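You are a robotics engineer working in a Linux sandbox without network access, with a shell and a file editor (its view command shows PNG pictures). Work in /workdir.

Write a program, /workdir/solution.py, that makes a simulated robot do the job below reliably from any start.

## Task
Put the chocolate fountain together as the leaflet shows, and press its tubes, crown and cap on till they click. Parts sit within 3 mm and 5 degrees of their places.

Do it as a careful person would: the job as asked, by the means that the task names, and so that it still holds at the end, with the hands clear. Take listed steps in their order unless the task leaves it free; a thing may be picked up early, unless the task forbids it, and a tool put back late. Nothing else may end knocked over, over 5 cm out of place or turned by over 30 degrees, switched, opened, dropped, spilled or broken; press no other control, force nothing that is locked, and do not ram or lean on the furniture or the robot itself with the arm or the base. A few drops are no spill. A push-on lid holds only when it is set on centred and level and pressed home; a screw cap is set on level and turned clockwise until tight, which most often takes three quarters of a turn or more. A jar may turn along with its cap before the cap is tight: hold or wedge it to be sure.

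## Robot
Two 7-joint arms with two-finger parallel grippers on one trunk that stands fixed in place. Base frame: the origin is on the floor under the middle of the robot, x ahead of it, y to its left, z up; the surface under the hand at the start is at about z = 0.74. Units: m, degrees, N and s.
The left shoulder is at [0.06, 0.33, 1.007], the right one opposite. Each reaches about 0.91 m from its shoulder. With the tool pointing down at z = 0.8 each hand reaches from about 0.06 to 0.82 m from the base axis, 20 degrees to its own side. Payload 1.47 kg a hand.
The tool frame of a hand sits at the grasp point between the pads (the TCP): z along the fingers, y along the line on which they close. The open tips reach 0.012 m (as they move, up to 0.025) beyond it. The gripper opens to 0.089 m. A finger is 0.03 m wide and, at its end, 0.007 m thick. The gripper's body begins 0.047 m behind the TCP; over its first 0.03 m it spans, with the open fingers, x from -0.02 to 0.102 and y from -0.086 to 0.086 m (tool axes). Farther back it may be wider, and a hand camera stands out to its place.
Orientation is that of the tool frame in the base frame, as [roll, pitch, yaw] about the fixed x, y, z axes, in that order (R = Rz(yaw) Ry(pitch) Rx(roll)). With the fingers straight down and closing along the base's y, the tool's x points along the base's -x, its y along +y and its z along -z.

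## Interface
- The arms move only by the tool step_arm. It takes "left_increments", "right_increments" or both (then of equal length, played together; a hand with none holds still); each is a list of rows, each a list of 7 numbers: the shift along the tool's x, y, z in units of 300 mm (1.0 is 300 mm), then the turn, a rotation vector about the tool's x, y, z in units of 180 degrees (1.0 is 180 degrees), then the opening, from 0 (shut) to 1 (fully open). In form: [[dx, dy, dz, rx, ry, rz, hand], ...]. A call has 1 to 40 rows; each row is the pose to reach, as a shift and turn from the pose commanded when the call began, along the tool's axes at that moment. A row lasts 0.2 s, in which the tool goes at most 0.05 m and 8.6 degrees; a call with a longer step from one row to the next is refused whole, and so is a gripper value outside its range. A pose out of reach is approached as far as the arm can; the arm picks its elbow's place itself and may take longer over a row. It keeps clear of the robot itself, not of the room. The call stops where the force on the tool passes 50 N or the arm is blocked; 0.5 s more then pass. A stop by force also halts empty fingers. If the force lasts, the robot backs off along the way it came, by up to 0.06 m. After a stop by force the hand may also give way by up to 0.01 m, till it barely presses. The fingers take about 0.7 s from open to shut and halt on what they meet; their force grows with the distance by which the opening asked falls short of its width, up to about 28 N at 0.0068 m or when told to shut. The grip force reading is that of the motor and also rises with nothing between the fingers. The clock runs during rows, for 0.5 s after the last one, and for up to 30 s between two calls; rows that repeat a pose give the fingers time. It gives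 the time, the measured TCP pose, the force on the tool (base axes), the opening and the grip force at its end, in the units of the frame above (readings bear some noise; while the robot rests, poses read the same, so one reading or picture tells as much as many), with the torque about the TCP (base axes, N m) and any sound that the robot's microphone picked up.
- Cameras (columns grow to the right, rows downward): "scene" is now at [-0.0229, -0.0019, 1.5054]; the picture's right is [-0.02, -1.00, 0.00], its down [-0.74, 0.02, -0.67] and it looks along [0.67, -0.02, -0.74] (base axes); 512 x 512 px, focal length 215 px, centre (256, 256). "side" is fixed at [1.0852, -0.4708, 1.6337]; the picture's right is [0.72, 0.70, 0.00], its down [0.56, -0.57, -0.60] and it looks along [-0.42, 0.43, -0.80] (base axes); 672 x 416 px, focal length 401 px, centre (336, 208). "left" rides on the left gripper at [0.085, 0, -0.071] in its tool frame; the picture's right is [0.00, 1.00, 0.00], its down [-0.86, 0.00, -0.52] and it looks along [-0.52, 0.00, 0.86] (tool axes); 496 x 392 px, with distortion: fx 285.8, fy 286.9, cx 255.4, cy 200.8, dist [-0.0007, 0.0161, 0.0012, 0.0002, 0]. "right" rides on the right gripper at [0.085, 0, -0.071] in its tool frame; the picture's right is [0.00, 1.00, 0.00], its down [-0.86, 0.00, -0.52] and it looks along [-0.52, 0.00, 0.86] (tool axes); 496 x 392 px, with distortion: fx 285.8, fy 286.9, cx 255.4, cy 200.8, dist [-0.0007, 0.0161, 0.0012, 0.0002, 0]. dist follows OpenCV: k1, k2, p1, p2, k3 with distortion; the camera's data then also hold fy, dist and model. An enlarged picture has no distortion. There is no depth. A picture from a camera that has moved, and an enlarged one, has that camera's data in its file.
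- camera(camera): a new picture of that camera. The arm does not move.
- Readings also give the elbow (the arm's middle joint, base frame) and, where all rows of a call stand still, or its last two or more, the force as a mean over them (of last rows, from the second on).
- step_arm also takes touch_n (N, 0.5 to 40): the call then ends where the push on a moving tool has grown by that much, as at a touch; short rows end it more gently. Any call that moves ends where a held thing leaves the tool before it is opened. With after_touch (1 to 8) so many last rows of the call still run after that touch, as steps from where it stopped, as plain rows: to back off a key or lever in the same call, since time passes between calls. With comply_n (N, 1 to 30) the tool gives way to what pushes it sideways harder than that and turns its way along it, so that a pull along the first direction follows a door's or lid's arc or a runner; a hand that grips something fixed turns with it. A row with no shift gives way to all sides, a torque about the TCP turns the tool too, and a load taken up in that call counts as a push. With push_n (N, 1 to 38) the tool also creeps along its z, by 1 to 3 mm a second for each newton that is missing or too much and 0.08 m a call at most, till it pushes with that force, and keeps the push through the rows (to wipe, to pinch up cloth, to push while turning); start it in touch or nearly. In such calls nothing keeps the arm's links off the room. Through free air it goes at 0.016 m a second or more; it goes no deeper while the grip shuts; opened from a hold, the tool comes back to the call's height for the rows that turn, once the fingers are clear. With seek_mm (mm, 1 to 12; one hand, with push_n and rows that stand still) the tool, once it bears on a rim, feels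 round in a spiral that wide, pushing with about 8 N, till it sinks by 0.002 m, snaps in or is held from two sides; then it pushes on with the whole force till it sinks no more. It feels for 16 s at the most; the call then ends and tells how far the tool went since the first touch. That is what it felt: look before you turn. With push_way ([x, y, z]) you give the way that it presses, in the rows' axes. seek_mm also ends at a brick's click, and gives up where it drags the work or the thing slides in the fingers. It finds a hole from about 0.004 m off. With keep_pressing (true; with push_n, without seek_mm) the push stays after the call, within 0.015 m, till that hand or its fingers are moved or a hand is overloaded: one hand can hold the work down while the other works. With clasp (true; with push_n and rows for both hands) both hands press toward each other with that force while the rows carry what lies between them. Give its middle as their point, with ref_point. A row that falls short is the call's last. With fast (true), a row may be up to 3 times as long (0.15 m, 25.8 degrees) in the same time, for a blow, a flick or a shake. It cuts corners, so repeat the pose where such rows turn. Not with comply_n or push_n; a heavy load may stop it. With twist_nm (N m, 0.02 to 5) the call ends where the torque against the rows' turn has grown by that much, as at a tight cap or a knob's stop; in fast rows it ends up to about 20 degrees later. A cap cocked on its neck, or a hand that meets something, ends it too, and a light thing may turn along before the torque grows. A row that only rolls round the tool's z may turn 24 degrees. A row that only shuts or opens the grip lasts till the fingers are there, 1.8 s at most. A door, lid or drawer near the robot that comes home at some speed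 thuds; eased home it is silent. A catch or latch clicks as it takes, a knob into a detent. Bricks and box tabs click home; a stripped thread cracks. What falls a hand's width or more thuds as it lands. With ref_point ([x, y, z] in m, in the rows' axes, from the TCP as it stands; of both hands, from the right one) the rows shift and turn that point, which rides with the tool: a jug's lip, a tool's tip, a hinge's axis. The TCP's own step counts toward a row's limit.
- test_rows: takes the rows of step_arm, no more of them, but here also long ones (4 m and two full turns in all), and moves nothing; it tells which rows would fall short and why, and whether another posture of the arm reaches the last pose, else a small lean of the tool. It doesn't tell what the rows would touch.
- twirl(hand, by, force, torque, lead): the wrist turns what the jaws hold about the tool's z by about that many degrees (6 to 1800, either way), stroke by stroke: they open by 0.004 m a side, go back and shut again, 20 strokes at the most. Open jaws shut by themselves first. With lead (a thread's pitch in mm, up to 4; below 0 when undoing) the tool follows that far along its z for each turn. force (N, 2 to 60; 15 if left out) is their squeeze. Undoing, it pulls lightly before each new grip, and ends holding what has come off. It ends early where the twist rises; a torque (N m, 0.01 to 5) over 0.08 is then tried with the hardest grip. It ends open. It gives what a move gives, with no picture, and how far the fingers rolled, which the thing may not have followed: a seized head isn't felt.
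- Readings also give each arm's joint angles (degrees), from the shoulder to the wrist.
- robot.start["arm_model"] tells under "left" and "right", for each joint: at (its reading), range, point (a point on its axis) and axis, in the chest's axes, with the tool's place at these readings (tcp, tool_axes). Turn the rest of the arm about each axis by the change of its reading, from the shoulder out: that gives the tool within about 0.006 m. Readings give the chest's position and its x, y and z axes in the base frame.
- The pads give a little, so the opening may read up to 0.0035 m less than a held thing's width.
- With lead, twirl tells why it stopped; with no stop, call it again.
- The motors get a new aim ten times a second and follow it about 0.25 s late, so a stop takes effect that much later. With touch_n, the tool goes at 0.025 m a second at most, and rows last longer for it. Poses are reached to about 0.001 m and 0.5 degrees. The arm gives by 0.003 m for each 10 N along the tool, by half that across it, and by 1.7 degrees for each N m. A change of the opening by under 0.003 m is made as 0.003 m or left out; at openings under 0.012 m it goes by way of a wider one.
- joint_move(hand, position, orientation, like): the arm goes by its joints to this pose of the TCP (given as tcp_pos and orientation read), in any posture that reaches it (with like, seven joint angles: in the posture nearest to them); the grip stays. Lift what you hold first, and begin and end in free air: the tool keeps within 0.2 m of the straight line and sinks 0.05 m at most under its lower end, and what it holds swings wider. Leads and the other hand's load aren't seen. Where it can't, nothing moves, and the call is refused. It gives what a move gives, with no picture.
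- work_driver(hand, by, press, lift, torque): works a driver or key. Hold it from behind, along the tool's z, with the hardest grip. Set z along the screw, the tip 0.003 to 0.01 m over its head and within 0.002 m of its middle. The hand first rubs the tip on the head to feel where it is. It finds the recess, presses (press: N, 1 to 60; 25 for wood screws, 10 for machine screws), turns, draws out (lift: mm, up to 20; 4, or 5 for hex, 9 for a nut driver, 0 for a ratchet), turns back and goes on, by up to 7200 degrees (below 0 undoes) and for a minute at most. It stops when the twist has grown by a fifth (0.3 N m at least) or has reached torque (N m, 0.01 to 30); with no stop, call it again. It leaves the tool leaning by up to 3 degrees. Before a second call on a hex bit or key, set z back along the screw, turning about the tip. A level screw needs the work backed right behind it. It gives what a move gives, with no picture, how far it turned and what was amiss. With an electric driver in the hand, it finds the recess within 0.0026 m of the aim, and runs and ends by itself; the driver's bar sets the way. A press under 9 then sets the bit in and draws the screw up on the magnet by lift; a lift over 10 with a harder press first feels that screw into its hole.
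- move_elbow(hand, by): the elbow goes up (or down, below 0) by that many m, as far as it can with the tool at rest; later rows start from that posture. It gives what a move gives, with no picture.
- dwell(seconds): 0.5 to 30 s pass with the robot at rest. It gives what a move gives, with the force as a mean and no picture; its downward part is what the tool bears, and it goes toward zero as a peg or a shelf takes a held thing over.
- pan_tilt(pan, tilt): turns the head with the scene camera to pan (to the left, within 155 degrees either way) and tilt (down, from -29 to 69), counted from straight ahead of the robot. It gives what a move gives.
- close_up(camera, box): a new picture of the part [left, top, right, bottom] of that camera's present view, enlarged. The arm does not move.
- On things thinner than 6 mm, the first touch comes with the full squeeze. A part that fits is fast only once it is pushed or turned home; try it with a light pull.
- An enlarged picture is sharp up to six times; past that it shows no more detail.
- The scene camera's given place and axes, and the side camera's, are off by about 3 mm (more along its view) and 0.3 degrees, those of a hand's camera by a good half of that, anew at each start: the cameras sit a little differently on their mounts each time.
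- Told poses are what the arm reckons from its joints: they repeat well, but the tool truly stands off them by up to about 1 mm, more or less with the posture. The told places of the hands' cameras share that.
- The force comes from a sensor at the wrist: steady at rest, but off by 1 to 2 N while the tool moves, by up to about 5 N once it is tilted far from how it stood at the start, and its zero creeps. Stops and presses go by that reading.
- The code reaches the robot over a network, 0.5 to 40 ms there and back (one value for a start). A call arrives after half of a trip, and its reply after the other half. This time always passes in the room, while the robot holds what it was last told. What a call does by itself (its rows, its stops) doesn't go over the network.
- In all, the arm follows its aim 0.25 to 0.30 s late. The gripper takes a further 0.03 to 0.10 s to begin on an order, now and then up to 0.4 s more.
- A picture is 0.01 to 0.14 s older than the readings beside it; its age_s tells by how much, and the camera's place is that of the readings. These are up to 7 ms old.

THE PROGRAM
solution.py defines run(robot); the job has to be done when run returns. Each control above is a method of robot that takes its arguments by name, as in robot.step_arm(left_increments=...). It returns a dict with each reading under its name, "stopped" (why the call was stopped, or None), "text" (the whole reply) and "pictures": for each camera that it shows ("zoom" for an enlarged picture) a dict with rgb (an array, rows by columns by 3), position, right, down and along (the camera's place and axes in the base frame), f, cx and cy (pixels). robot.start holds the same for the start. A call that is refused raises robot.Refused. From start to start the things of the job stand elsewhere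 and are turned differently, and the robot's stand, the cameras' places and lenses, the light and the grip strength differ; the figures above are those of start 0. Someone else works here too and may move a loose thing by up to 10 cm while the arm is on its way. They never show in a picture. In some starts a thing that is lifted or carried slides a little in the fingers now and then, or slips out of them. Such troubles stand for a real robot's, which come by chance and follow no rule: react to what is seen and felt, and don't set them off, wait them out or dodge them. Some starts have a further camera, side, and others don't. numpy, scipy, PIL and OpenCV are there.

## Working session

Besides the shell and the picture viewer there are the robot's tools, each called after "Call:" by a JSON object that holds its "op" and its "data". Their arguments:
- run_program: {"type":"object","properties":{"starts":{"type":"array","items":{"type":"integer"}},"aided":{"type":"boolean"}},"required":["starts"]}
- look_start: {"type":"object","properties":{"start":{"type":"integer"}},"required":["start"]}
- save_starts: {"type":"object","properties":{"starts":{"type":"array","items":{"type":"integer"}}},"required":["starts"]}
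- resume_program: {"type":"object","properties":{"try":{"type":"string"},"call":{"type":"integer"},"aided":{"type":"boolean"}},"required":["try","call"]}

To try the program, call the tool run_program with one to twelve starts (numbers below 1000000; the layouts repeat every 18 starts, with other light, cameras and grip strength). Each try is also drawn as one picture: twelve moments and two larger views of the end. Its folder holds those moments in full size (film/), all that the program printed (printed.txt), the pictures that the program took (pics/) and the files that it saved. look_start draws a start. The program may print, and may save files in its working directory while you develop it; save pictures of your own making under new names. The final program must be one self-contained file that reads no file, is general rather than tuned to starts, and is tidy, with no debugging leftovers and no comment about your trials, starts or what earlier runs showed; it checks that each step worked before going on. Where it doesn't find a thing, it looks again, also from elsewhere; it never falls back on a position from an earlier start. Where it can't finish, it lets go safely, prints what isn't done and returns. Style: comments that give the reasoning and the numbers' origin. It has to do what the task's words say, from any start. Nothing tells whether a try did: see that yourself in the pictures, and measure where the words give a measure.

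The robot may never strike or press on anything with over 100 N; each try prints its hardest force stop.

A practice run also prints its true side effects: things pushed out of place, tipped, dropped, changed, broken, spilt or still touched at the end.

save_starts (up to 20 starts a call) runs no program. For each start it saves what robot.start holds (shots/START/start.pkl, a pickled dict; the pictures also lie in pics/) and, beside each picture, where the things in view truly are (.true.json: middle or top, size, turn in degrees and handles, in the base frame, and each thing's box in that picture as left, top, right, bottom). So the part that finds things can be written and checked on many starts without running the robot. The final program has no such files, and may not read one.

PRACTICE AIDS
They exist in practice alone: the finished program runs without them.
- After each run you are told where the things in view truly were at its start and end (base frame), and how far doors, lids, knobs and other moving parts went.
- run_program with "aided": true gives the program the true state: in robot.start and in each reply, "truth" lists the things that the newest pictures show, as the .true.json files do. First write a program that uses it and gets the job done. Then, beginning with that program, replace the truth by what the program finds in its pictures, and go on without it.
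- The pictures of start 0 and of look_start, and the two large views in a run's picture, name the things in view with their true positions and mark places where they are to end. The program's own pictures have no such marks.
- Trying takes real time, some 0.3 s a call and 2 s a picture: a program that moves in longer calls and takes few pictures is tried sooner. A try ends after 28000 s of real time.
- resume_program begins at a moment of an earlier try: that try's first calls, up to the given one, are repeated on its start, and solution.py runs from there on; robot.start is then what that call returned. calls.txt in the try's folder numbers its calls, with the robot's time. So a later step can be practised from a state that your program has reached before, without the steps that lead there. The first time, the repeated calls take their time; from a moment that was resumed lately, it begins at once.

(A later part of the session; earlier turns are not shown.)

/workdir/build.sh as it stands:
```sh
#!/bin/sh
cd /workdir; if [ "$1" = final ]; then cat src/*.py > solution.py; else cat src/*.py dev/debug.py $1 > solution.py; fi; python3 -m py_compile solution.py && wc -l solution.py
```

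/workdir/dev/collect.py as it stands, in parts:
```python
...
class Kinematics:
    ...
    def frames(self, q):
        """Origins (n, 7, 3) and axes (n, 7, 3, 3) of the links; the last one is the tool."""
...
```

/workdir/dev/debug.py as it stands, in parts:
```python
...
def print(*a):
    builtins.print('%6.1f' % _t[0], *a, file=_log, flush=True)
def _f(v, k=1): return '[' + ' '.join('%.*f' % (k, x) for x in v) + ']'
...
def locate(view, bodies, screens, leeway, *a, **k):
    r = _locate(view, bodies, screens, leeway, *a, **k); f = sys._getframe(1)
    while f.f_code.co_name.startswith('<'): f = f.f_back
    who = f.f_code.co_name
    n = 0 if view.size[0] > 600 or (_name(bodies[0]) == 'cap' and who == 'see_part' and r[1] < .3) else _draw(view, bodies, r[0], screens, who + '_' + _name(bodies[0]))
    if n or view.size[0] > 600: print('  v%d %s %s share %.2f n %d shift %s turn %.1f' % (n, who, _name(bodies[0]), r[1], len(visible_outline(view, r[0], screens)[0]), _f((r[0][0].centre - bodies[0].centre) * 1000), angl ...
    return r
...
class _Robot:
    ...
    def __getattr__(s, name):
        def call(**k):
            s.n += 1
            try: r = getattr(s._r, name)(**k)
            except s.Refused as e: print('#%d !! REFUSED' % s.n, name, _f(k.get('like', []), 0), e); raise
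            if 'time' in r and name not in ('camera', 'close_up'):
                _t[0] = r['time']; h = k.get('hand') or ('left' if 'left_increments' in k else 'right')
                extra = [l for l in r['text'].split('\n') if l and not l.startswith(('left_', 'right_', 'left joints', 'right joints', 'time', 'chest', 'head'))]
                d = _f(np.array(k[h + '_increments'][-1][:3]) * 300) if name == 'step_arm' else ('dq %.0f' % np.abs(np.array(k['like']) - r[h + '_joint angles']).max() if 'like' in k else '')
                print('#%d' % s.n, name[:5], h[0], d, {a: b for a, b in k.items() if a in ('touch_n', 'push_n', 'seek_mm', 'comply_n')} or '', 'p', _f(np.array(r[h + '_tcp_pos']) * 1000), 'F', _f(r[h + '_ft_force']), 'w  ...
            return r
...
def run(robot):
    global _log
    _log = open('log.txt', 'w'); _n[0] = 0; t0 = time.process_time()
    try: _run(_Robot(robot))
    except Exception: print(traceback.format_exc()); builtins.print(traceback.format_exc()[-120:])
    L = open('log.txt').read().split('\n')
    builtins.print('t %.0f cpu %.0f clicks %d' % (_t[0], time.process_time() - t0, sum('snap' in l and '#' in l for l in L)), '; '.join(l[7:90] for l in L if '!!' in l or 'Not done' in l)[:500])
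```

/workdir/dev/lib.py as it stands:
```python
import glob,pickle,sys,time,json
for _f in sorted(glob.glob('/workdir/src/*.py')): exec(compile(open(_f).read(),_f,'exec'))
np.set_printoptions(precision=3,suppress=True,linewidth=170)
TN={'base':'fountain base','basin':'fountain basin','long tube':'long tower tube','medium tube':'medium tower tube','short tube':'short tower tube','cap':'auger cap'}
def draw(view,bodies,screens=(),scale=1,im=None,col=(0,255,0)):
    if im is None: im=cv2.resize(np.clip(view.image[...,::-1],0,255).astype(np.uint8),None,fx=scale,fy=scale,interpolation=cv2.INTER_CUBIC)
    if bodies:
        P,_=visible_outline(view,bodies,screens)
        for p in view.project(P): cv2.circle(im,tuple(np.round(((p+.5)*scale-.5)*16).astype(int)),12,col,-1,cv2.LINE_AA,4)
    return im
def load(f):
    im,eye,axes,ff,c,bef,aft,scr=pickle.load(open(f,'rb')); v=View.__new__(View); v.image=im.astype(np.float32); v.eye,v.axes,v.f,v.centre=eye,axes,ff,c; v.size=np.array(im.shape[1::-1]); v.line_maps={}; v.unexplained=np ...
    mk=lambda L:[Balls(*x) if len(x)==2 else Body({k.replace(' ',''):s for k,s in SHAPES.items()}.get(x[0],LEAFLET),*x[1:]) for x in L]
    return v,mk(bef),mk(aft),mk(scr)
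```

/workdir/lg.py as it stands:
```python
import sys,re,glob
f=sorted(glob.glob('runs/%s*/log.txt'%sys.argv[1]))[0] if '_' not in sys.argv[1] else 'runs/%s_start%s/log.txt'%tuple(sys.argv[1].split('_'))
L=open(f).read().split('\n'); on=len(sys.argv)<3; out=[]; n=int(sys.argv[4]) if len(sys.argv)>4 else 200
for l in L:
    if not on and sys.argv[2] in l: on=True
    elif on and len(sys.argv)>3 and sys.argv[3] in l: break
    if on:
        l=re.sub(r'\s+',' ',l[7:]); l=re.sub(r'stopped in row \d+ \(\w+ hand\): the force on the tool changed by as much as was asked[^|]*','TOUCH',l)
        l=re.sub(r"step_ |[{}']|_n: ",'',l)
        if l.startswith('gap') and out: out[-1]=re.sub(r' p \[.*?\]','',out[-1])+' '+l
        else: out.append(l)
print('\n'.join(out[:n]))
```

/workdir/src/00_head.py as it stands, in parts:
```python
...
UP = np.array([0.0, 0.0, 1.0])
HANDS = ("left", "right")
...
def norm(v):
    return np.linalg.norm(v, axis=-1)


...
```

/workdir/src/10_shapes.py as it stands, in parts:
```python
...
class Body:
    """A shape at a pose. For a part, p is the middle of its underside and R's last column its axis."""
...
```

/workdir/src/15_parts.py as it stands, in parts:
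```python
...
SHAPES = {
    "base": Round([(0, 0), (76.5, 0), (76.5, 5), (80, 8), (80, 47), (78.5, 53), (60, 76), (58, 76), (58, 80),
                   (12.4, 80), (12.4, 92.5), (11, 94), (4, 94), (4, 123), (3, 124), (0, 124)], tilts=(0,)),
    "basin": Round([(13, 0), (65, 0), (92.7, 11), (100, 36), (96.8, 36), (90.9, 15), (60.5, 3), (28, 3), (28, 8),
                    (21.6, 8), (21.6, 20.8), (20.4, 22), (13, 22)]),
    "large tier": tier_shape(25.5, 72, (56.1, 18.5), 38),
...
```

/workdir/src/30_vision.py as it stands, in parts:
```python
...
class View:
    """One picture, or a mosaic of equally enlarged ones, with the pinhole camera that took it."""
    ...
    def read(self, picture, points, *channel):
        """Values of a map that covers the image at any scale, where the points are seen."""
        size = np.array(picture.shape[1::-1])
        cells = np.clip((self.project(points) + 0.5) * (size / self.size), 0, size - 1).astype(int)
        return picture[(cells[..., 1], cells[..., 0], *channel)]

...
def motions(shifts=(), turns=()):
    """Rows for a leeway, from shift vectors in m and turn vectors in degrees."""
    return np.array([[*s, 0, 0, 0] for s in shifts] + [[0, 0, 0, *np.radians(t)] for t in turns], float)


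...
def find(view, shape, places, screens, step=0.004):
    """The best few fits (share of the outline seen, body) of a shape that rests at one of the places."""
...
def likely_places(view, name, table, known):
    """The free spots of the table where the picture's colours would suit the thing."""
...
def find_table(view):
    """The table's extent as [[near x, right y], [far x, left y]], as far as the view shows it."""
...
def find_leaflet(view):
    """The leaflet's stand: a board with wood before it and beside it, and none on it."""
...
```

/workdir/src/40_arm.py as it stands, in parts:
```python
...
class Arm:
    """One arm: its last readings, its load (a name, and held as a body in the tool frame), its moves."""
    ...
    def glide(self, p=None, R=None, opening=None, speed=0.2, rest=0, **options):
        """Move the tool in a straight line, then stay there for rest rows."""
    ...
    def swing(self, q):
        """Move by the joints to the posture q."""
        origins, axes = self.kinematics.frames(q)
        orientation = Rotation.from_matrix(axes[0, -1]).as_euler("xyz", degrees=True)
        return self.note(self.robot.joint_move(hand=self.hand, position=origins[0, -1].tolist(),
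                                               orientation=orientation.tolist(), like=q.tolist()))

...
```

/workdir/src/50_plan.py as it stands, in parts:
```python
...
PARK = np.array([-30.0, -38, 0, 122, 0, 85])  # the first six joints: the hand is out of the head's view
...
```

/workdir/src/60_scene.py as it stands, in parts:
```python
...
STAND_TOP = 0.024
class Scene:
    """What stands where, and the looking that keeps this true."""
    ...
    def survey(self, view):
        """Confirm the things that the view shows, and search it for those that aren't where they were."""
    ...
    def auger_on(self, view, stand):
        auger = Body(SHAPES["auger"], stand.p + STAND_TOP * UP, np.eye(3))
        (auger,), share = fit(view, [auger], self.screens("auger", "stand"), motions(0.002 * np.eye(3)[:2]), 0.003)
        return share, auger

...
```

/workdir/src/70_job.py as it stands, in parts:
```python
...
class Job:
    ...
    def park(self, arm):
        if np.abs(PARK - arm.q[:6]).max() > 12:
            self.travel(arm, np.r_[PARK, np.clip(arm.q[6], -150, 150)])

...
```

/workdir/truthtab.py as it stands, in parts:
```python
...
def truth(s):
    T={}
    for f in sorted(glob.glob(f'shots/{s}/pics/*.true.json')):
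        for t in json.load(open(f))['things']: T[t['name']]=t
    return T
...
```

```bash
cd /workdir && sed -n '15,30p;219,230p;426,446p' runs/012_start2/log.txt | cut -c1-220; cat runs/012_start2/printed.txt; sed -n 1,16p runs/012_start7/log.txt | cut -c1-200; grep -n "stand\|auger" runs/012_start7/log.txt | head -3
```

```text
  40.9 == pick basin
  43.4 #22 step_ l [0.0 0.0 0.0]  p [411.8 175.4 952.8] F [0.3 -0.2 0.0] w 54.7  
  45.3 #23 joint l dq 2  p [538.0 278.0 936.6] F [0.1 0.1 0.1] w 54.7 [-9 4 14 118 3 58 -132] 
  46.5 #24 joint l dq 3  p [612.7 452.6 873.3] F [0.1 0.2 -0.1] w 54.7 [-17 24 5 101 -2 56 -131] 
  46.5   v5 see_part basin share 0.85 n 278 shift [2.0 0.6 -0.0] turn 0.2
  48.3 #26 step_ l [-0.9 -1.6 10.2] {'touch_n': 5} p [614.5 452.6 863.3] F [0.0 -0.1 0.0] w 54.7  
  52.0 #27 step_ l [-0.2 -0.1 78.3] {'touch_n': 5} p [614.8 452.5 784.8] F [0.0 0.0 0.2] w 54.7  
  53.0 #28 step_ l [0.3 0.5 11.8] {'touch_n': 5} p [614.2 452.0 772.8] F [-0.2 0.1 0.2] w 54.7  
  54.6 #29 step_ l [0.0 0.0 0.0]  p [614.2 452.0 772.7] F [-0.3 0.0 0.2] w 42.9  
  56.0 #30 step_ l [0.4 0.3 -80.0]  p [613.9 452.4 830.8] F [0.2 0.2 0.0] w 0.0  stopped in row 6 (left hand): the held thing left the tool; the commanded pose is now the measured one
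  56.0 !! SETBACK in pick the basin has slipped out of the hand
  56.0 == look_around
  57.6 #31 joint l dq 2  p [502.1 503.1 1036.9] F [0.0 0.0 0.1] w 0.0 [-20 -5 -1 113 -1 67 -131] 
  59.8 #32 joint l dq 2  p [334.1 487.1 1155.0] F [0.1 0.1 0.1] w 0.0 [-32 -38 2 122 1 85 -132] 
  59.8   v0 fountain_error base share 0.75 n 227 shift [0.9 0.2 -1.3] turn 0.0
  59.8   v0 survey largetier share 0.96 n 206 shift [0.1 -0.2 -0.1] turn 0.0
 286.8 == pick medium tier
 291.2 #185 step_ l [0.0 0.0 0.0]  p [491.3 268.3 974.6] F [-0.2 0.1 -0.1] w 65.4  
 292.9 #186 joint l dq 2  p [584.8 92.5 982.0] F [0.3 0.4 -0.4] w 65.4 [-28 53 54 74 20 88 74] 
 294.2 #187 joint l dq 1  p [558.4 -55.4 914.6] F [-0.8 0.6 -0.2] w 65.4 [-3 53 39 71 24 77 74] 
 295.5 #188 joint l dq 0  p [494.1 -190.4 859.7] F [0.3 0.3 0.3] w 65.4 [20 54 28 69 25 65 76] 
 295.5   v56 see_part mediumtier share 0.93 n 174 shift [-3.0 -0.7 0.5] turn 0.1
 296.7 #190 step_ l [-2.4 -1.9 11.4] {'touch_n': 5} p [487.0 -196.0 853.5] F [0.4 0.4 -0.1] w 65.4  
 300.4 #191 step_ l [-0.6 -0.0 78.8] {'touch_n': 5} p [451.5 -240.1 800.0] F [0.0 0.3 -0.1] w 65.4  the left forearm leant on something, up to 9 N
 301.4 #192 step_ l [1.4 -1.9 12.9] {'touch_n': 5} p [449.5 -245.6 798.5] F [0.4 0.0 0.0] w 65.4  the left forearm leant on something, up to 41 N | hardest press of base, trunk or arm so far: 40 N
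 302.2 #193 step_ l [0.0 0.0 0.0]  p [449.8 -245.7 798.7] F [0.3 0.2 0.0] w 65.4  the left forearm leant on something, up to 42 N | hardest press of base, trunk or arm so far: 42 N
 303.7 #194 step_ l [4.8 -2.5 -91.9]  p [485.6 -190.8 848.5] F [0.2 0.1 -0.5] w 65.4  the left forearm leant on something, up to 42 N | hardest press of base, trunk or arm so far: 42 N
 303.7 !! SETBACK in pick the fingers didn't close on the medium tier
 527.6 == pick cap
 530.8 #360 joint l dq 0  p [334.4 486.7 1155.1] F [0.1 0.2 -0.4] w 42.9 [-30 -38 0 122 0 85 45] hardest press of base, trunk or arm so far: 42 N
 532.0 #361 step_ r [0.0 0.0 0.0]  p [333.2 -487.6 1155.2] F [-0.3 -0.1 -0.3] w 30.4  hardest press of base, trunk or arm so far: 42 N
 534.4 #362 joint r dq 0  p [500.7 -391.6 1112.2] F [-0.2 -0.2 -0.4] w 30.4 [-5 -13 -2 110 -2 75 -33] hardest press of base, trunk or arm so far: 42 N
 536.2 #363 joint r dq 2  p [603.7 -188.5 1014.1] F [0.0 -0.1 0.1] w 30.4 [17 11 -1 97 -4 65 14] hardest press of base, trunk or arm so far: 42 N
 538.7 #364 joint r dq 1  p [571.2 60.5 867.4] F [-0.1 -0.1 -0.1] w 30.4 [42 36 -4 84 -5 56 60] hardest press of base, trunk or arm so far: 42 N
 538.7   v96 see_part cap share 0.75 n 160 shift [-0.3 -1.2 -2.6] turn 2.8
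 538.7   v97 see_part cap share 0.48 n 117 shift [2.9 -2.5 -1.2] turn 27.2
 538.7   v98 see_part cap share 0.57 n 117 shift [2.8 -2.4 -2.2] turn 2.8
 538.7   v99 see_part cap share 0.41 n 117 shift [2.9 -2.4 -0.9] turn 32.1
 538.7   v100 see_part cap share 0.31 n 98 shift [0.5 -0.5 0.7] turn 2.1
 538.7   v101 see_part cap share 0.75 n 160 shift [-0.3 -1.2 -2.6] turn 27.2
 540.9 #366 step_ r [0.0 0.0 0.0]  p [571.2 60.5 867.4] F [-0.1 0.0 -0.1] w 30.4  hardest press of base, trunk or arm so far: 42 N
 541.8 #367 joint r dq 0  p [585.9 55.0 865.9] F [0.1 0.0 -0.5] w 30.4 [32 42 7 74 -5 64 60] hardest press of base, trunk or arm so far: 42 N
 541.8   v102 see_part cap share 0.78 n 161 shift [-0.6 0.3 -0.9] turn 0.2
 541.8   v103 see_part cap share 0.78 n 161 shift [-0.6 0.3 -0.9] turn 30.0
 541.8   v104 see_part cap share 0.63 n 119 shift [2.5 -0.9 -0.8] turn 29.9
 541.8   v105 see_part cap share 0.63 n 119 shift [2.5 -0.9 -0.8] turn 0.2
 541.8   v106 see_part cap share 0.62 n 119 shift [2.5 -0.9 -0.8] turn 30.0
 541.8   v107 see_part cap share 0.78 n 161 shift [-0.6 0.3 -0.9] turn 29.9
 541.8 !! SETBACK in pick there is no way to take hold of the cap
t 556 cpu 118 clicks 4 !! SETBACK in pick the basin has slipped out of the hand; !! SETBACK in pick the fingers didn't close on the medium tier; !! SETBACK in pick the short tube has slipped out of the hand; !! SETBACK in pick there is no way to take hold of the cap; !! SETBACK in pick there is no way to take hold of the cap; !! SETBACK in pick there is no way to take hold of the cap
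   0.0   v1 calibrate x share 0.68 n 222 shift [-0.3 0.6 0.8] turn 0.0
   0.9 #2 step_ l [0.0 -0.0 -30.0]  p [360.6 150.8 1150.0] F [-0.1 0.1 0.0] w 88.8  
   2.5 #3 joint l dq 1  p [390.2 329.3 1156.3] F [0.0 -0.1 0.2] w 88.8 [16 -32 -12 115 -5 90 -140] 
   4.1 #4 joint l dq 3  p [332.8 488.5 1155.0] F [-0.1 -0.5 0.3] w 88.8 [-27 -38 -2 122 -2 85 -138] 
   4.1   v2 calibrate x share 0.68 n 226 shift [0.6 2.6 -0.7] turn 0.0
   5.2 #6 step_ r [0.0 -0.0 -68.3]  p [419.9 -192.8 1150.4] F [0.3 0.2 0.4] w 88.8  
   6.7 #7 joint r dq 1  p [415.2 -310.4 1162.0] F [0.1 0.2 -0.2] w 88.8 [44 -30 -30 109 -12 92 -142] 
   8.1 #8 joint r dq 1  p [380.6 -407.9 1165.9] F [0.0 -0.2 0.2] w 88.8 [9 -34 -16 116 -7 89 -141] 
   9.7 #9 joint r dq 3  p [332.9 -487.7 1154.5] F [0.4 -0.5 -0.3] w 88.8 [-33 -38 2 122 1 85 -143] 
  10.8 #10 pan_t r   p [333.1 -487.5 1154.8] F [0.4 -0.4 -0.2] w 88.8  
  10.8 == look_around
  10.8   v3 survey; missing []
  42.8 #20 joint l dq 1  p [449.3 272.3 1085.9] F [-0.7 -1.1 0.6] w 88.8 [-40 -32 41 121 13 76 -135] 
  44.4 #21 joint l dq 4  p [415.5 41.8 953.1] F [-0.4 -0.4 0.0] w 88.8 [-51 -21 83 120 23 65 -129] 
  44.4   v4 fountain_error base share 0.69 n 211 shift [2.8 2.5 0.3] turn 0.0
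  44.4 == pick basin
45:  71.8 == pick auger
46:  71.8 !! SETBACK in pick there is no way to take hold of the auger
54:  75.3   v0 survey stand share 0.46 n 129 shift [-0.1 0.1 -0.1] turn 0.1
```

View /workdir/runs/012_start7/v003_survey.jpg

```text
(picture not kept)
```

```bash
cd /workdir && sed -n '186,194p' runs/012_start2/calls.txt | cut -c1-200; cat truthtab.py; ls shots | tr '\n' ' '; python3 - <<'E'
import glob,json
for f in sorted(glob.glob('shots/*/pics/*scene*.true.json'))[:60]:
    T=json.load(open(f)); T=T if isinstance(T,list) else T.get('things',T)
    if f==sorted(glob.glob('shots/*/pics/*scene*.true.json'))[0]: print(T[0] if isinstance(T,list) else list(T.items())[0])
    break
E
```

```text
186 292.9 s joint_move
187 294.2 s joint_move
188 295.5 s joint_move
189 295.6 s close_up
190 296.7 s step_arm
191 300.4 s step_arm
192 301.4 s step_arm
193 302.2 s step_arm
194 303.7 s step_arm
import json,glob,pickle,sys
def truth(s):
    T={}
    for f in sorted(glob.glob(f'shots/{s}/pics/*.true.json')):
        for t in json.load(open(f))['things']: T[t['name']]=t
    return T
if __name__=='__main__':
  for s in map(int,sys.argv[1:]):
    T=truth(s); d=pickle.load(open(f'shots/{s}/start.pkl','rb'))
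    print('==',s,d['left_tcp_pos'],d['right_tcp_pos'],d['chest position'],d['head pan, tilt'],list(d['pictures']))
    for n in sorted(T):
        t=T[n];print('  %-18s'%n,t['centre'],t['size'],t['yaw'],t['tilt'],t['foot_top_z'],{k:v for k,v in t.items() if k not in('name','centre','size','yaw','tilt','foot_top_z','box')} or '')
0 1 10 11 12 13 14 15 16 17 18 180 1813 19 2 3 31 36 4 49 5 500004 6 7 777777 8 9 90009 {'name': 'fountain base', 'centre': [0.497, 0.004, 0.802], 'size': [0.16, 0.16, 0.124], 'yaw': 86.0, 'tilt': 0, 'foot_top_z': [0.74, 0.864], 'box': [231, 264, 270, 302]}
```

```bash
cd /workdir && python3 - <<'E'
from truthtab import *
import numpy as np
for s in [*range(20),31,36,49,180,1813,90009,500004,777777]:
    T=truth(s); d=pickle.load(open(f'shots/{s}/start.pkl','rb'))
    b=T['fountain base']; a=T.get('auger'); st=[t for n,t in T.items() if 'stand' in n and 'auger' in n]
    print(s,b['centre'],b['foot_top_z'][0],d['chest position'],a and a['centre'],[ (t['centre'],t['yaw']) for t in st], T.get('auger cap',{}).get('centre'))
print(list(T))
E
```

```text
0 [0.497, 0.004, 0.802] 0.74 [-0.0001, -0.0001, 1.007] [0.776, -0.171, 0.873] [] [0.459, -0.106, 0.749]
1 [0.538, -0.014, 0.802] 0.74 [-0.0, -0.0, 1.007] [0.737, -0.208, 0.873] [] [0.682, -0.048, 0.749]
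2 [0.418, 0.179, 0.802] 0.74 [0.0004, 0.0001, 1.007] [0.621, -0.124, 0.873] [([0.621, -0.124, 0.766], -91.0)] [0.591, 0.053, 0.749]
3 [0.615, -0.019, 0.802] 0.74 [-0.0, -0.0001, 1.007] [0.708, -0.184, 0.873] [([0.708, -0.184, 0.766], -84.0)] [0.689, 0.112, 0.749]
4 [0.578, 0.032, 0.802] 0.74 [-0.0002, 0.0, 1.0071] [0.702, -0.122, 0.873] [([0.702, -0.122, 0.766], -113.0)] [0.433, 0.077, 0.749]
5 [0.543, 0.058, 0.802] 0.74 [0.0001, 0.0, 1.0071] [0.709, -0.112, 0.873] [([0.709, -0.112, 0.766], -119.0)] [0.685, 0.192, 0.749]
6 [0.565, 0.079, 0.802] 0.74 [0.0, -0.0, 1.007] [0.628, -0.097, 0.873] [] [0.437, 0.127, 0.749]
7 [0.422, 0.047, 0.802] 0.74 [-0.0, 0.0002, 1.0069] [0.598, -0.125, 0.873] [([0.598, -0.125, 0.766], -127.0)] [0.507, -0.099, 0.749]
8 [0.514, 0.071, 0.802] 0.74 [-0.0, -0.0001, 1.007] [0.725, -0.083, 0.873] [] [0.677, 0.237, 0.749]
9 [0.688, -0.09, 0.802] 0.74 [-0.0001, 0.0001, 1.007] [0.728, -0.265, 0.873] [] [0.636, 0.027, 0.749]
10 [0.409, 0.061, 0.802] 0.74 [0.0001, -0.0001, 1.0071] [0.745, -0.138, 0.873] [([0.745, -0.138, 0.766], -83.0)] [0.538, -0.13, 0.749]
11 [0.606, 0.114, 0.802] 0.74 [0.0, -0.0001, 1.0071] [0.69, -0.088, 0.873] [([0.69, -0.088, 0.766], -78.0)] [0.49, 0.112, 0.749]
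12 [0.64, -0.1, 0.802] 0.74 [-0.0001, -0.0001, 1.007] [0.711, -0.252, 0.873] [] [0.489, -0.078, 0.749]
13 [0.7, 0.065, 0.802] 0.74 [0.0001, 0.0002, 1.0071] [0.783, -0.108, 0.873] [([0.783, -0.108, 0.766], -105.0)] [0.51, 0.122, 0.749]
14 [0.511, -0.115, 0.802] 0.74 [0.0001, -0.0002, 1.0068] [0.681, -0.265, 0.873] [([0.681, -0.265, 0.766], -70.0)] [0.643, 0.066, 0.749]
15 [0.464, 0.015, 0.802] 0.74 [-0.0001, -0.0, 1.0069] [0.728, -0.11, 0.873] [] [0.842, -0.024, 0.749]
16 [0.378, 0.063, 0.802] 0.74 [0.0, 0.0001, 1.0071] [0.696, -0.104, 0.873] [] [0.619, -0.049, 0.749]
17 [0.478, -0.027, 0.802] 0.74 [0.0, 0.0002, 1.0068] [0.733, -0.177, 0.873] [([0.733, -0.177, 0.766], -106.0)] [0.581, 0.118, 0.749]
18 [0.497, 0.004, 0.802] 0.74 [0.0001, 0.0001, 1.0071] [0.776, -0.17, 0.873] [] [0.459, -0.106, 0.749]
19 [0.538, -0.014, 0.802] 0.74 [-0.0002, 0.0001, 1.0072] [0.737, -0.208, 0.873] [] [0.682, -0.048, 0.749]
31 [0.7, 0.065, 0.802] 0.74 [0.0, 0.0002, 1.0069] [0.783, -0.108, 0.873] [] [0.51, 0.121, 0.749]
36 [0.497, 0.004, 0.802] 0.74 [0.0001, 0.0, 1.0072] [0.776, -0.171, 0.873] [] [0.459, -0.106, 0.749]
49 [0.7, 0.065, 0.802] 0.74 [0.0, -0.0, 1.007] [0.783, -0.108, 0.873] [] [0.51, 0.122, 0.749]
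180 [0.497, 0.004, 0.802] 0.74 [0.0002, 0.0002, 1.0069] [0.776, -0.171, 0.873] [([0.776, -0.171, 0.766], -127.0)] [0.459, -0.106, 0.749]
1813 [0.7, 0.065, 0.802] 0.74 [0.0, -0.0001, 1.0071] [0.783, -0.108, 0.873] [] [0.51, 0.121, 0.749]
90009 [0.688, -0.09, 0.802] 0.74 [-0.0001, -0.0001, 1.007] [0.728, -0.265, 0.873] [([0.728, -0.265, 0.766], -86.0)] [0.636, 0.027, 0.749]
500004 [0.497, 0.004, 0.802] 0.74 [-0.0001, -0.0, 1.0069] [0.776, -0.171, 0.873] [] [0.459, -0.106, 0.749]
777777 [0.464, 0.015, 0.802] 0.74 [0.0, -0.0001, 1.0069] [0.728, -0.11, 0.873] [] [0.842, -0.024, 0.749]
['fountain base', 'fountain basin', 'auger', 'large tier', 'medium tier', 'small tier', 'long tower tube', 'medium tower tube', 'short tower tube', 'crown', 'auger cap']
```

```bash
cd /workdir && ls runs/012_start7/pics | head -30; cat runs/012_start7/pics/012*.json; cat t_survey.py; ls runs | tr '\n' ' '; du -sh runs
```

```text
000_left.json
000_left.png
000_right.json
000_right.png
000_scene.json
000_scene.png
000_side.json
000_side.png
001_zoom.json
001_zoom.png
005_zoom.json
005_zoom.png
013_scene.json
013_scene.png
014_zoom.json
014_zoom.png
015_zoom.json
015_zoom.png
016_zoom.json
016_zoom.png
017_zoom.json
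017_zoom.png
018_zoom.json
018_zoom.png
019_zoom.json
019_zoom.png
020_zoom.json
020_zoom.png
021_zoom.json
021_zoom.png
exec(open('dev/lib.py').read())
for f in sorted(glob.glob('runs/00[78]*/survey.pkl')):
    if len(sys.argv)>1 and f[-14:-11] not in sys.argv[1:]: continue
    pic,tiles,T=pickle.load(open(f,'rb')); t0=time.time()
    v=View([t for _,t in tiles]); tb=find_table(v); ls,lf=find_leaflet(v); v.explain(lf)
    found={'leaflet':lf};out=['%.2f'%ls]
    for n,s in SHAPES.items():
        if n=='auger':
            st=found['stand']; pl=st.p+UP*.024+grid(*[np.arange(-.004,.005,.002)]*2,[0]).reshape(-1,3); s.tilts=(0,)
        else:
            pl=likely_places(v,n,tb,found.values())
            if n=='stand': pl=pl[v.read(v.not_wood,pl[:,None]+np.outer(np.arange(.035,.2,.01),UP)).mean(1)>.7]
        r=find(v,s,pl,list(found.values()))
        if not r: out.append(n+' NONE'); continue
        sh,b=r[0]; found[n]=b
        if n!='stand': v.explain(b)
        oth=[x for x,c in r if norm(c.centre-b.centre)>.006 or (angle(c.axis,b.axis)>15 and n!='cap')]
        t=T.get(TN.get(n,n)); e=(b.centre-t['centre'])*1000 if t else e0
        if n=='base': e0=e
        if sh<.6 or sh-max(oth+[0])<.2 or norm((e-e0)[:2])>5: out.append('%s %.0f/%.0f %s'%(n[:3]+n.split()[-1][1:2],sh*100,100*max(oth+[0]),'' if norm((e-e0)[:2])<5 else '!%.0f'%norm((e-e0)[:2])))
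    print(f[-14:-11],'%.0fs'%(time.time()-t0),''.join(out))
    pickle.dump(({k:(b.p-e0*[1,1,0]/1000,b.R) for k,b in found.items()},tb),open('pics/found_%s.pkl'%f[-14:-11],'wb'))
    im=draw(v,list(found.values())); cv2.imwrite('pics/s_%s.png'%f[-14:-11],im)
002_start0 003_start0 004_start0 006_start0 007_start108 007_start109 007_start110 007_start111 007_start112 007_start113 007_start114 007_start115 007_start116 008_start117 008_start118 008_start119 008_start120 008_start121 008_start122 008_start123 008_start124 008_start125 009_start7 010_start7 011_start7 012_start0 012_start1 012_start2 012_start7 909M	runscat: 'runs/012_start7/pics/012*.json': No such file or directory
```

```bash
cd /workdir && cat > t_survey.py <<'E'
import os
os.environ['OMP_NUM_THREADS']=os.environ['OPENBLAS_NUM_THREADS']='1'
exec(open('dev/lib.py').read())
from truthtab import truth
class Rb: start=pickle.load(open('shots/0/start.pkl','rb'))
def parked():
    arms=[Arm(Rb,h) for h in HANDS]
    for a in arms:
        a.q=np.r_[PARK,-140.]; o,R=a.kinematics.frames(a.q); a.p,a.R=o[0,-1],R[0,-1]
    return arms
def pic(f):
    d=json.load(open(f[:-4]+'.json')); d={k:np.array(v) if isinstance(v,list) else v for k,v in d.items()}; d['rgb']=cv2.imread(f)[...,::-1]; return d
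def tiles_of(folder):
    if os.path.exists(folder+'/survey.pkl'):
        _,tiles,T=pickle.load(open(folder+'/survey.pkl','rb')); return [t for _,t in tiles],T
    fs=sorted(glob.glob(folder+'/pics/*.png')); i=[k for k,f in enumerate(fs) if 'scene' in f][1]
    P=[pic(f) for f in fs[i+1:i+13]]; return [p for p in P if abs(p['f']-P[0]['f'])<1],truth(int(folder.split('start')[1])%18)
if __name__=='__main__':
  for folder in sys.argv[1:]:
    tiles,T=tiles_of(folder); t0=time.time(); v=View(tiles); S=Scene(Rb,parked())
    S.table=find_table(v); S.things['leaflet']=find_leaflet(v)[1]
    out=[]; _s=S.search
    def search(view,name):
        t=time.time(); r=_s(view,name); out.append('%s %.0f(%.0fs)'%(name[:3],100*r[0],time.time()-t)); return r
    S.search=search
    S.survey(v); e0=(S.things['base'].centre-T['fountain base']['centre'])*1000
    for n in SHAPES:
        t=T.get(TN.get(n,n) if n!='stand' else 'auger')
        if n not in S.things: out.append('NO '+n)
        elif t and norm(((S.things[n].centre-t['centre'])*1000-e0)[:2])>5: out.append('BAD %s %s'%(n,((S.things[n].centre-t['centre'])*1000-e0).round()))
    st=int(folder.split('start')[1]); print(st,'%.0fs'%(time.time()-t0),' '.join(out),flush=True)
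    pickle.dump(({k:(b.p-e0*[1,1,0]/1000,b.R) for k,b in S.things.items()},S.table),open('pics/found_%d.pkl'%st,'wb'))
    cv2.imwrite('pics/s_%d.jpg'%st,draw(v,list(S.things.values())))
E
cat runs/012_start7/pics/014_zoom.json; echo; python3 - <<'E'
import sys; sys.argv=['x']
exec(open('t_survey.py').read().split("if __name__")[0])
tiles,T=tiles_of('runs/012_start7'); v=View(tiles); S=Scene(Rb,parked()); S.table=find_table(v)
f=find(v,SHAPES['stand'],likely_places(v,'stand',S.table,[]),[])
for sh,b in f[:8]:
    s,a=S.auger_on(v,b)
    a0=Body(SHAPES["auger"], b.p + STAND_TOP * UP, np.eye(3))
    (a2,),s2=locate(v,[a0],[],motions(0.003*np.eye(3)[:2],np.eye(3)[:2]*.5))
    print(round(sh,2),b.p,round(s,2),a.p,round(s2,2),a2.p,a2.axis)
print(T['auger'])
E
```

```text
{"position": [-0.0251, -0.0001, 1.502], "right": [-0.0015, -1.0, 0.0], "down": [-0.7668, 0.0011, -0.6419], "along": [0.6419, -0.001, -0.7668], "f": 1120.3, "cx": 1000.1, "cy": 468.9, "age_s": 0.042}
0.45 [ 0.596 -0.126  0.74 ] 0.26 [ 0.596 -0.126  0.764] 0.39 [ 0.597 -0.126  0.764] [0.001 0.009 1.   ]
0.45 [ 0.596 -0.126  0.74 ] 0.25 [ 0.596 -0.126  0.764] 0.39 [ 0.597 -0.126  0.764] [0.001 0.009 1.   ]
0.45 [ 0.596 -0.126  0.74 ] 0.25 [ 0.596 -0.126  0.764] 0.39 [ 0.597 -0.126  0.764] [0.001 0.009 1.   ]
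0.43 [ 0.598 -0.127  0.74 ] 0.25 [ 0.596 -0.126  0.764] 0.39 [ 0.596 -0.126  0.764] [0.001 0.009 1.   ]
0.37 [ 0.597 -0.127  0.74 ] 0.26 [ 0.596 -0.126  0.764] 0.39 [ 0.596 -0.126  0.764] [0.    0.009 1.   ]
0.31 [ 0.596 -0.128  0.74 ] 0.25 [ 0.596 -0.126  0.764] 0.39 [ 0.596 -0.126  0.764] [0.    0.009 1.   ]
0.31 [ 0.711 -0.4    0.74 ] 0.04 [ 0.711 -0.399  0.764] 0.06 [ 0.717 -0.395  0.764] [-0.001  0.     1.   ]
0.31 [ 0.711 -0.4    0.74 ] 0.04 [ 0.711 -0.398  0.764] 0.06 [ 0.717 -0.395  0.764] [-0.001  0.     1.   ]
{'name': 'auger', 'centre': [0.598, -0.125, 0.873], 'size': [0.018, 0.018, 0.219], 'yaw': -127.0, 'tilt': 0, 'foot_top_z': [0.764, 0.983], 'box': [329, 109, 336, 178]}
```

```bash
cd /workdir && python3 lg.py 012_0 'pick auger' 'zzz' 50 | cut -c1-260; grep -h "joint [lr] dq" runs/01[012]*/log.txt | sed 's/.*w [0-9.]* //' | cut -d']' -f1 | tr -d '[' | awk '{print $6, $5, $7, $4}' | sort -n | head -20 | tr '\n' ';'
```

```text
== pick auger
#45 joint l dq 3 p [500.4 306.9 1076.9] F [0.2 0.4 -0.6] w 54.9 [-6 -11 11 112 -4 75 -148] 
#46 joint l dq 2 p [332.2 487.6 1155.5] F [-0.2 0.0 -0.8] w 54.9 [-28 -38 -1 122 -1 85 -148] 
#47 r [0.0 0.0 0.0] p [332.9 -487.9 1155.5] F [-0.1 0.0 0.6] w 30.0 
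#48 joint r dq 1 p [590.7 -461.7 1064.8] F [0.4 0.0 1.3] w 30.0 [-8 -7 -4 120 -15 39 -146] 
#49 joint r dq 0 p [702.4 -182.6 907.5] F [0.8 -0.7 2.7] w 30.0 [19 24 -11 118 -30 -8 -148] 
 v14 see_part auger share 0.46 n 142 shift [-4.0 -2.2 0.5] turn 0.2
#51 r [2.6 -1.6 6.3] touch_n: 5 p [704.8 -183.8 901.6] F [1.0 -0.2 2.3] w 30.0 
#52 r [-0.1 0.2 78.6] touch_n: 5 p [760.2 -174.5 845.9] F [0.9 -0.4 2.6] w 30.0 
#53 r [0.2 0.4 11.5] touch_n: 5 p [768.0 -172.0 837.9] F [0.6 -0.2 2.5] w 30.0 
#54 r [0.0 0.0 0.0] p [767.9 -171.9 837.8] F [0.4 -0.2 2.5] w 17.6 
#55 r [-56.7 0.2 -56.5] p [767.7 -172.1 917.6] F [0.7 -0.2 2.3] w 17.6 
 v15 see_load auger share 0.51 n 86 shift [0.4 -0.2 -0.1] turn 0.2
 v16 see_load auger share 0.58 n 86 shift [-4.3 -0.8 0.5] turn 2.1
== put auger
#57 !! REFUSED joint_move [7 32 7 95 -82 -28 -125] it found no way there; nothing moved
#58 !! REFUSED joint_move [-3 21 10 98 -74 -31 -112] it found no way there; nothing moved
#59 !! REFUSED joint_move [1 28 -4 81 -78 -23 -111] it found no way there; nothing moved
#60 !! REFUSED joint_move [15 17 5 93 -95 -26 -124] it found no way there; nothing moved
!! SETBACK in put the robot refuses the way
Traceback (most recent call last):
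"solution.py", line 1416, in run
.install(name)
~~~~~~~~^^^^^^
"solution.py", line 1393, in install
f.put(arm, name)
~~~~~^^^^^^^^^^^
"solution.py", line 1475, in g
: return f(self, *a, **k)
 ~^^^^^^^^^^^^^^^
"solution.py", line 1319, in put
f.hover(arm, scene.seat(name), rise_of(name))
~~~~~~~^^^^^^^^^^^^^^^^^^^^^^^^^^^^^^^^^^^^^^
"solution.py", line 1281, in hover
f.travel(arm, stance.q_over)
~~~~~~~~^^^^^^^^^^^^^^^^^^^^
"solution.py", line 1161, in travel
se Setback("the robot refuses the way")
th>.Setback: the robot refuses the way

handling of the above exception, another exception occurred:

ck (most recent call last):
"solution.py", line 1483, in run
: _run(_Robot(robot))
 ~~~~^^^^^^^^^^^^^^^
"solution.py", line 1419, in run
.recover()
~~~~~~~~^^
"solution.py", line 1402, in recover
-12 -33 -149 128;-8 -30 -148 118;-6 10 134 90;10 -30 -108 117;12 -74 -136 111;17 -20 -6 98;18 -40 -107 84;21 9 129 91;32 10 -114 124;33 -34 -101 96;34 -29 129 92;36 7 100 69;37 -18 -144 125;39 -15 -146 120;39 1 -4 102;40 -14 -49 106;41 -20 -140 101;41 -25 -94 96;42 8 12 95;43 10 122 69;
```

```bash
cd /workdir && python3 - <<'E'
s=open('dev/debug.py').read()
s=s.replace("_f(r[h + '_joint angles'], 0) if name == 'joint_move' else '',","_f(r[h + '_joint angles'], 0) if name != 'step_arm' else '',")
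s=s.replace("                extra = [l","                pickle.dump((s.n, name, h, k, r[h + '_joint angles'], r[h + '_tcp_pos'], r[h + '_orientation'], r['stopped']), open('calls.pkl', 'ab'))\n                extra = [l")
s=s.replace("'time', 'chest', 'head'))]","'time', 'chest', 'head', 'hardest press'))]")
s=s.replace("if '!!' in l or 'Not done' in l)","if '!!' in l or 'Not done' in l or 'leant' in l)").replace("'; '.join(l[7:90] for l in L","'; '.join(l[7:90].replace('SETBACK in ', '') if 'leant' not in l else l[7:12] + l[l.index('leant') - 14:] for l in L")
open('dev/debug.py','w').write(s)
E
cat > dev/x2.py <<'E'

def _run(robot):
    job=Job(robot); arm=job.arms[1]
    for a in job.arms:
        a.glide(np.r_[a.p[:2], 1.15]); job.park(a)
    def go(q):
        q=np.array(q,float)
        try: arm.swing(q); return True
        except robot.Refused: return False
    go([-28,-7,-4,120,-15,39,-146]); go([-6,14,-11,118,-30,-8,-148]); go([-6,14,-11,128,-33,-12,-149])
    for q in ([-18,22,7,95,-82,-28,-125],[-28,11,10,98,-74,-31,-112],[-12,18,-2,112,-57,-20,-137],[-9,16,-6,120,-45,-16,-143]):
        if go(q): go([-6,14,-11,128,-33,-12,-149])
    go([-15,-10,0,110,0,10,-150])
    for q7 in (-150,-100,-50,0,50,100,150):
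        go([-15,-10,0,110,0,10,q7])
        for q6 in (-10,-25,-45,-65):
            if not go([-15,-10,0,110,0,q6,q7]): break
        go([-15,-10,0,110,0,10,q7])
E
./build.sh dev/x2.py
```

```text
1505 solution.py
```

Call:
{"op": "run_program", "data": {"starts": [0]}}

```text
start 0: the program ran to its end; ended at 88 s after 62 calls; force stops 0; side effects: none; picture: runs/013_start0/film.png
truly, at the start (base frame, m): fountain base middle [0.497, 0.004, 0.802], turned 86.0 degrees; fountain basin middle [0.547, 0.324, 0.758], turned 26.0 degrees; auger middle [0.776, -0.171, 0.873], turned -127.0 degrees; large tier middle [0.606, -0.182, 0.759], turned -95.0 degrees; medium tier middle [0.449, -0.391, 0.757], turned 136.0 degrees; small tier middle [0.675, -0.34, 0.756], turned -98.0 degrees; long tower tube middle [0.781, 0.412, 0.768], turned 42.0 degrees; medium tower tube middle [0.676, 0.068, 0.766], turned 179.0 degrees; short tower tube middle [0.728, 0.183, 0.762], turned 151.0 degrees; crown middle [0.779, -0.407, 0.756], turned -84.0 degrees; auger cap middle [0.459, -0.106, 0.749], turned 175.0 degrees
truly, at the end (base frame, m): fountain base middle [0.497, 0.004, 0.802], turned 86.0 degrees; fountain basin middle [0.547, 0.324, 0.758], turned 26.0 degrees; auger middle [0.776, -0.171, 0.873], turned -127.0 degrees; large tier middle [0.606, -0.182, 0.759], turned -95.0 degrees; medium tier middle [0.449, -0.391, 0.757], turned 136.0 degrees; small tier middle [0.675, -0.34, 0.756], turned -98.0 degrees; long tower tube middle [0.781, 0.412, 0.768], turned 42.0 degrees; medium tower tube middle [0.676, 0.068, 0.766], turned 179.0 degrees; short tower tube middle [0.728, 0.183, 0.762], turned 151.0 degrees; crown middle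 [0.779, -0.407, 0.756], turned -84.0 degrees; auger cap middle [0.459, -0.106, 0.749], turned 175.0 degrees
solution.py:1504: UserWarning: Gimbal lock detected. Setting third angle to zero since it is not possible to uniquely determine all angles.
  if not go([-15,-10,0,110,0,q6,q7]): break
t 88 cpu 0 clicks 0
```

```bash
cd /workdir && tail -n +9 runs/013_start0/log.txt | sed 's/p \[.*w 88.8//' | cut -c8-90 | tr -s ' ' | tr '\n' ';' | sed 's/joint r //g'
```

```text
#9 dq 0 [-28 -7 -4 120 -14 39 -146] ;#10 dq 5 [-5 14 -13 117 -35 -8 -143] ;#11 dq 6 [-7 14 -11 127 -39 -12 -144] ;#12 dq 1 [-17 22 6 95 -83 -28 -124] ;#13 dq 16 [-5 15 -14 125 -49 -12 -134] ;#14 dq 2 [-27 11 8 98 -74 -32 -111] ;#15 dq 9 [-5 14 -14 127 -42 -12 -140] ;#16 dq 3 [-14 18 1 112 -56 -19 -139] ;#17 dq 11 [-5 14 -14 126 -44 -12 -139] ;#18 dq 4 [-8 16 -8 119 -48 -16 -140] ;#19 dq 12 [-5 14 -14 126 -45 -12 -138] ;#20 dq 2 [-13 -10 -2 110 -1 10 -149] ;#21 dq 2 [-13 -10 -2 110 -1 10 -149] ;#22 dq 3 [-14 -10 -1 110 -3 -10 -147] ;#23 dq 4 [-19 -10 3 110 -2 -25 -147] ;#24 dq 5 [-20 -10 4 110 -1 -45 -148] ;#25 dq 5 [-20 -10 4 110 -0 -64 -149] ;#26 dq 2 [-12 -10 -2 110 -1 10 -149] ;#27 dq 0 [-15 -10 -0 110 -0 10 -100] ;#28 dq 1 [-15 -10 -0 110 -1 -10 -99] ;#29 dq 2 [-17 -10 1 110 -1 -25 -99] ;#30 dq 2 [-17 -10 2 110 -0 -45 -99] ;#31 dq 2 [-18 -10 2 110 -0 -65 -99] ;#32 dq 5 [-10 -10 -5 110 -3 10 -98] ;#33 dq 4 [-18 -10 3 110 3 10 -52] ;#34 dq 5 [-16 -10 2 110 5 -10 -54] ;#35 dq 4 [-11 -10 -3 110 3 -25 -53] ;#36 dq 5 [-10 -10 -4 110 1 -45 -52] ;#37 dq 5 [-10 -10 -4 110 0 -65 -51] ;#38 dq 1 [-15 -10 -0 110 -1 10 -49] ;#39 dq 2 [-17 -10 2 110 1 10 -1] ;#40 dq 1 [-16 -10 1 110 1 -10 -1] ;#41 dq 1 [-15 -10 0 110 1 -25 -1] ;#42 dq 0 [-15 -10 -0 110 0 -45 -0] ;#43 dq 1 [-14 -10 -0 110 0 -65 -0] ;#44 dq 1 [-16 -10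 1 110 -0 10 0] ;#45 dq 4 [-19 -10 4 110 3 10 48] ;#46 dq 7 [-14 -10 0 110 7 -10 44] ;#47 dq 6 [-9 -10 -5 110 2 -25 46] ;#48 dq 0 [-15 -10 -0 110 -0 -45 50] ;#49 dq 1 [-14 -10 -1 110 0 -65 50] ;#50 dq 3 [-18 -10 3 110 2 10 49] ;#51 dq 5 [-20 -10 4 110 3 10 98] ;#52 dq 6 [-15 -10 1 110 6 -10 94] ;#53 dq 8 [-7 -10 -6 110 4 -25 95] ;#54 dq 2 [-12 -10 -2 110 0 -45 99] ;#55 dq 3 [-12 -10 -3 110 -0 -65 99] ;#56 dq 1 [-15 -10 0 110 0 9 100] ;#57 dq 2 [-16 -10 1 110 2 10 149] ;#58 dq 4 [-17 -10 2 110 4 -10 147] ;#59 dq 4 [-11 -10 -3 110 3 -25 147] ;#60 dq 5 [-10 -10 -4 110 1 -45 148] ;#61 dq 6 [-9 -10 -5 110 0 -65 148] ;#62 dq 1 [-16 -10 1 110 -0 10 150] ;
```

```bash
cd /workdir && grep -h -B4 "REFUSED" runs/009*/log.txt runs/010*/log.txt runs/011*/log.txt | cut -c1-170; for s in 1 2; do python3 lg.py 012_$s 'put auger' 'let_go' | grep joint; done
cat > dev/x2.py <<'E'

def _run(robot):
    robot.start.setdefault('arm_model', pickle.loads(ARM)[0]); robot.start.setdefault('chest position',[0,0,1.007])
    arm=Arm(robot,'right'); print(arm.q); q0=arm.q.copy()
    def go(q):
        q=np.array(q,float)
        try: arm.swing(q); return True
        except robot.Refused: return False
    go(q0)
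    for d in ([0,-3,0,0,0,0,0],[0,-3,0,0,0,10,0],[0,-3,0,0,0,0,15],[0,-3,0,0,-15,0,0],[0,-3,0,0,0,-10,0],[-5,-3,0,0,0,0,0]):
        if go(q0+d): go(q0)
    arm.opening=0
    arm.glide(arm.p+.12*UP); print(arm.q); q0=arm.q.copy()
    go(q0)
    for q7 in (-150,-100,0,100):
        go([-5,-10,0,110,0,30,q7])
        for q6 in (10,0,-10,-25,-45):
            if not go([-5,-10,0,110,0,q6,q7]): break
E
python3 - <<'E' >> dev/x2.py
import pickle
d=pickle.load(open('/workdir/shots/0/start.pkl','rb'))
print('ARM=',repr(pickle.dumps([d['arm_model']])))
E
./build.sh dev/x2.py
```

```text
 436.5 #308 step_ r [11.0 0.1 -79.2]  p [515.5 -95.9 847.5] F [-0.5 0.6 0.3] w 18.0  
 436.5   v67 see_load cap share 0.86 n 152 shift [-0.2 -0.1 0.7] turn 0.3
 436.5 == put cap lean -82
 438.4 #310 joint r dq 1  p [626.1 7.3 971.3] F [1.4 0.5 -1.0] w 18.0 [-34 40 66 111 -74 12 -136] 
 438.4 #311 REFUSED joint_move it found no way there; nothing moved
#57 joint r dq 1 p [705.0 -94.4 1066.4] F [0.4 -0.1 -0.3] w 17.9 [38 17 -16 96 -34 33 -101] 
#58 joint r dq 1 p [538.3 -11.9 961.7] F [0.3 -0.2 0.0] w 17.9 [58 24 -12 93 -37 73 -68] 
#60 joint r dq 1 p [493.8 49.8 983.9] F [0.2 0.5 -0.1] w 17.9 [65 27 -11 87 -38 80 -54] 
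#61 joint r dq 2 p [535.3 -9.1 962.2] F [0.4 0.3 -0.2] w 17.9 [64 25 -18 94 -37 73 -68] 
#63 joint r dq 2 p [490.5 53.0 984.1] F [0.9 -0.2 -0.4] w 17.9 [66 27 -11 87 -40 81 -52] 
#64 joint r dq 2 p [537.7 -11.7 962.8] F [0.2 0.0 -0.4] w 17.9 [51 23 -4 93 -39 74 -68] 
#76 joint r dq 0 p [582.0 80.1 1037.5] F [-0.5 0.4 -0.5] w 17.9 [55 25 -6 83 -43 63 -71] 
#77 joint r dq 1 p [416.6 179.3 961.0] F [-0.2 0.1 -0.7] w 17.9 [50 31 24 86 -56 77 -68] 
1506 solution.py
```

Call:
{"op": "resume_program", "data": {"try": "012_start0", "call": 55}}

```text
start 0: the program ran to its end; ended at 135 s after 39 calls; force stops 0; side effects: choc auger is still touched; picture: runs/014_start0/film.png
truly, at the start (base frame, m): fountain base middle [0.497, 0.004, 0.802], turned 86.0 degrees; fountain basin middle [0.547, 0.324, 0.758], turned 26.0 degrees; auger middle [0.776, -0.171, 0.873], turned -127.0 degrees; large tier middle [0.606, -0.182, 0.759], turned -95.0 degrees; medium tier middle [0.449, -0.391, 0.757], turned 136.0 degrees; small tier middle [0.675, -0.34, 0.756], turned -98.0 degrees; long tower tube middle [0.781, 0.412, 0.768], turned 42.0 degrees; medium tower tube middle [0.676, 0.068, 0.766], turned 179.0 degrees; short tower tube middle [0.728, 0.183, 0.762], turned 151.0 degrees; crown middle [0.779, -0.407, 0.756], turned -84.0 degrees; auger cap middle [0.459, -0.106, 0.749], turned 175.0 degrees
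truly, at the end (base frame, m): fountain base middle [0.497, 0.004, 0.802], turned 86.0 degrees; fountain basin middle [0.497, 0.004, 0.838], turned -14.0 degrees; auger middle [0.552, -0.342, 1.519], turned -146.0 degrees; large tier middle [0.606, -0.182, 0.759], turned -95.0 degrees; medium tier middle [0.449, -0.391, 0.757], turned 136.0 degrees; small tier middle [0.675, -0.34, 0.756], turned -98.0 degrees; long tower tube middle [0.781, 0.412, 0.768], turned 42.0 degrees; medium tower tube middle [0.676, 0.068, 0.766], turned 179.0 degrees; short tower tube middle [0.728, 0.183, 0.762], turned 151.0 degrees; crown middle [0.779, -0.407, 0.756], turned -84.0 degrees; auger cap middle [0.459, -0.106, 0.749], turned 175.0 degrees
solution.py:1505: UserWarning: Gimbal lock detected. Setting third angle to zero since it is not possible to uniquely determine all angles.
  if not go([-5,-10,0,110,0,q6,q7]): break
t 135 cpu 0 clicks 0
```

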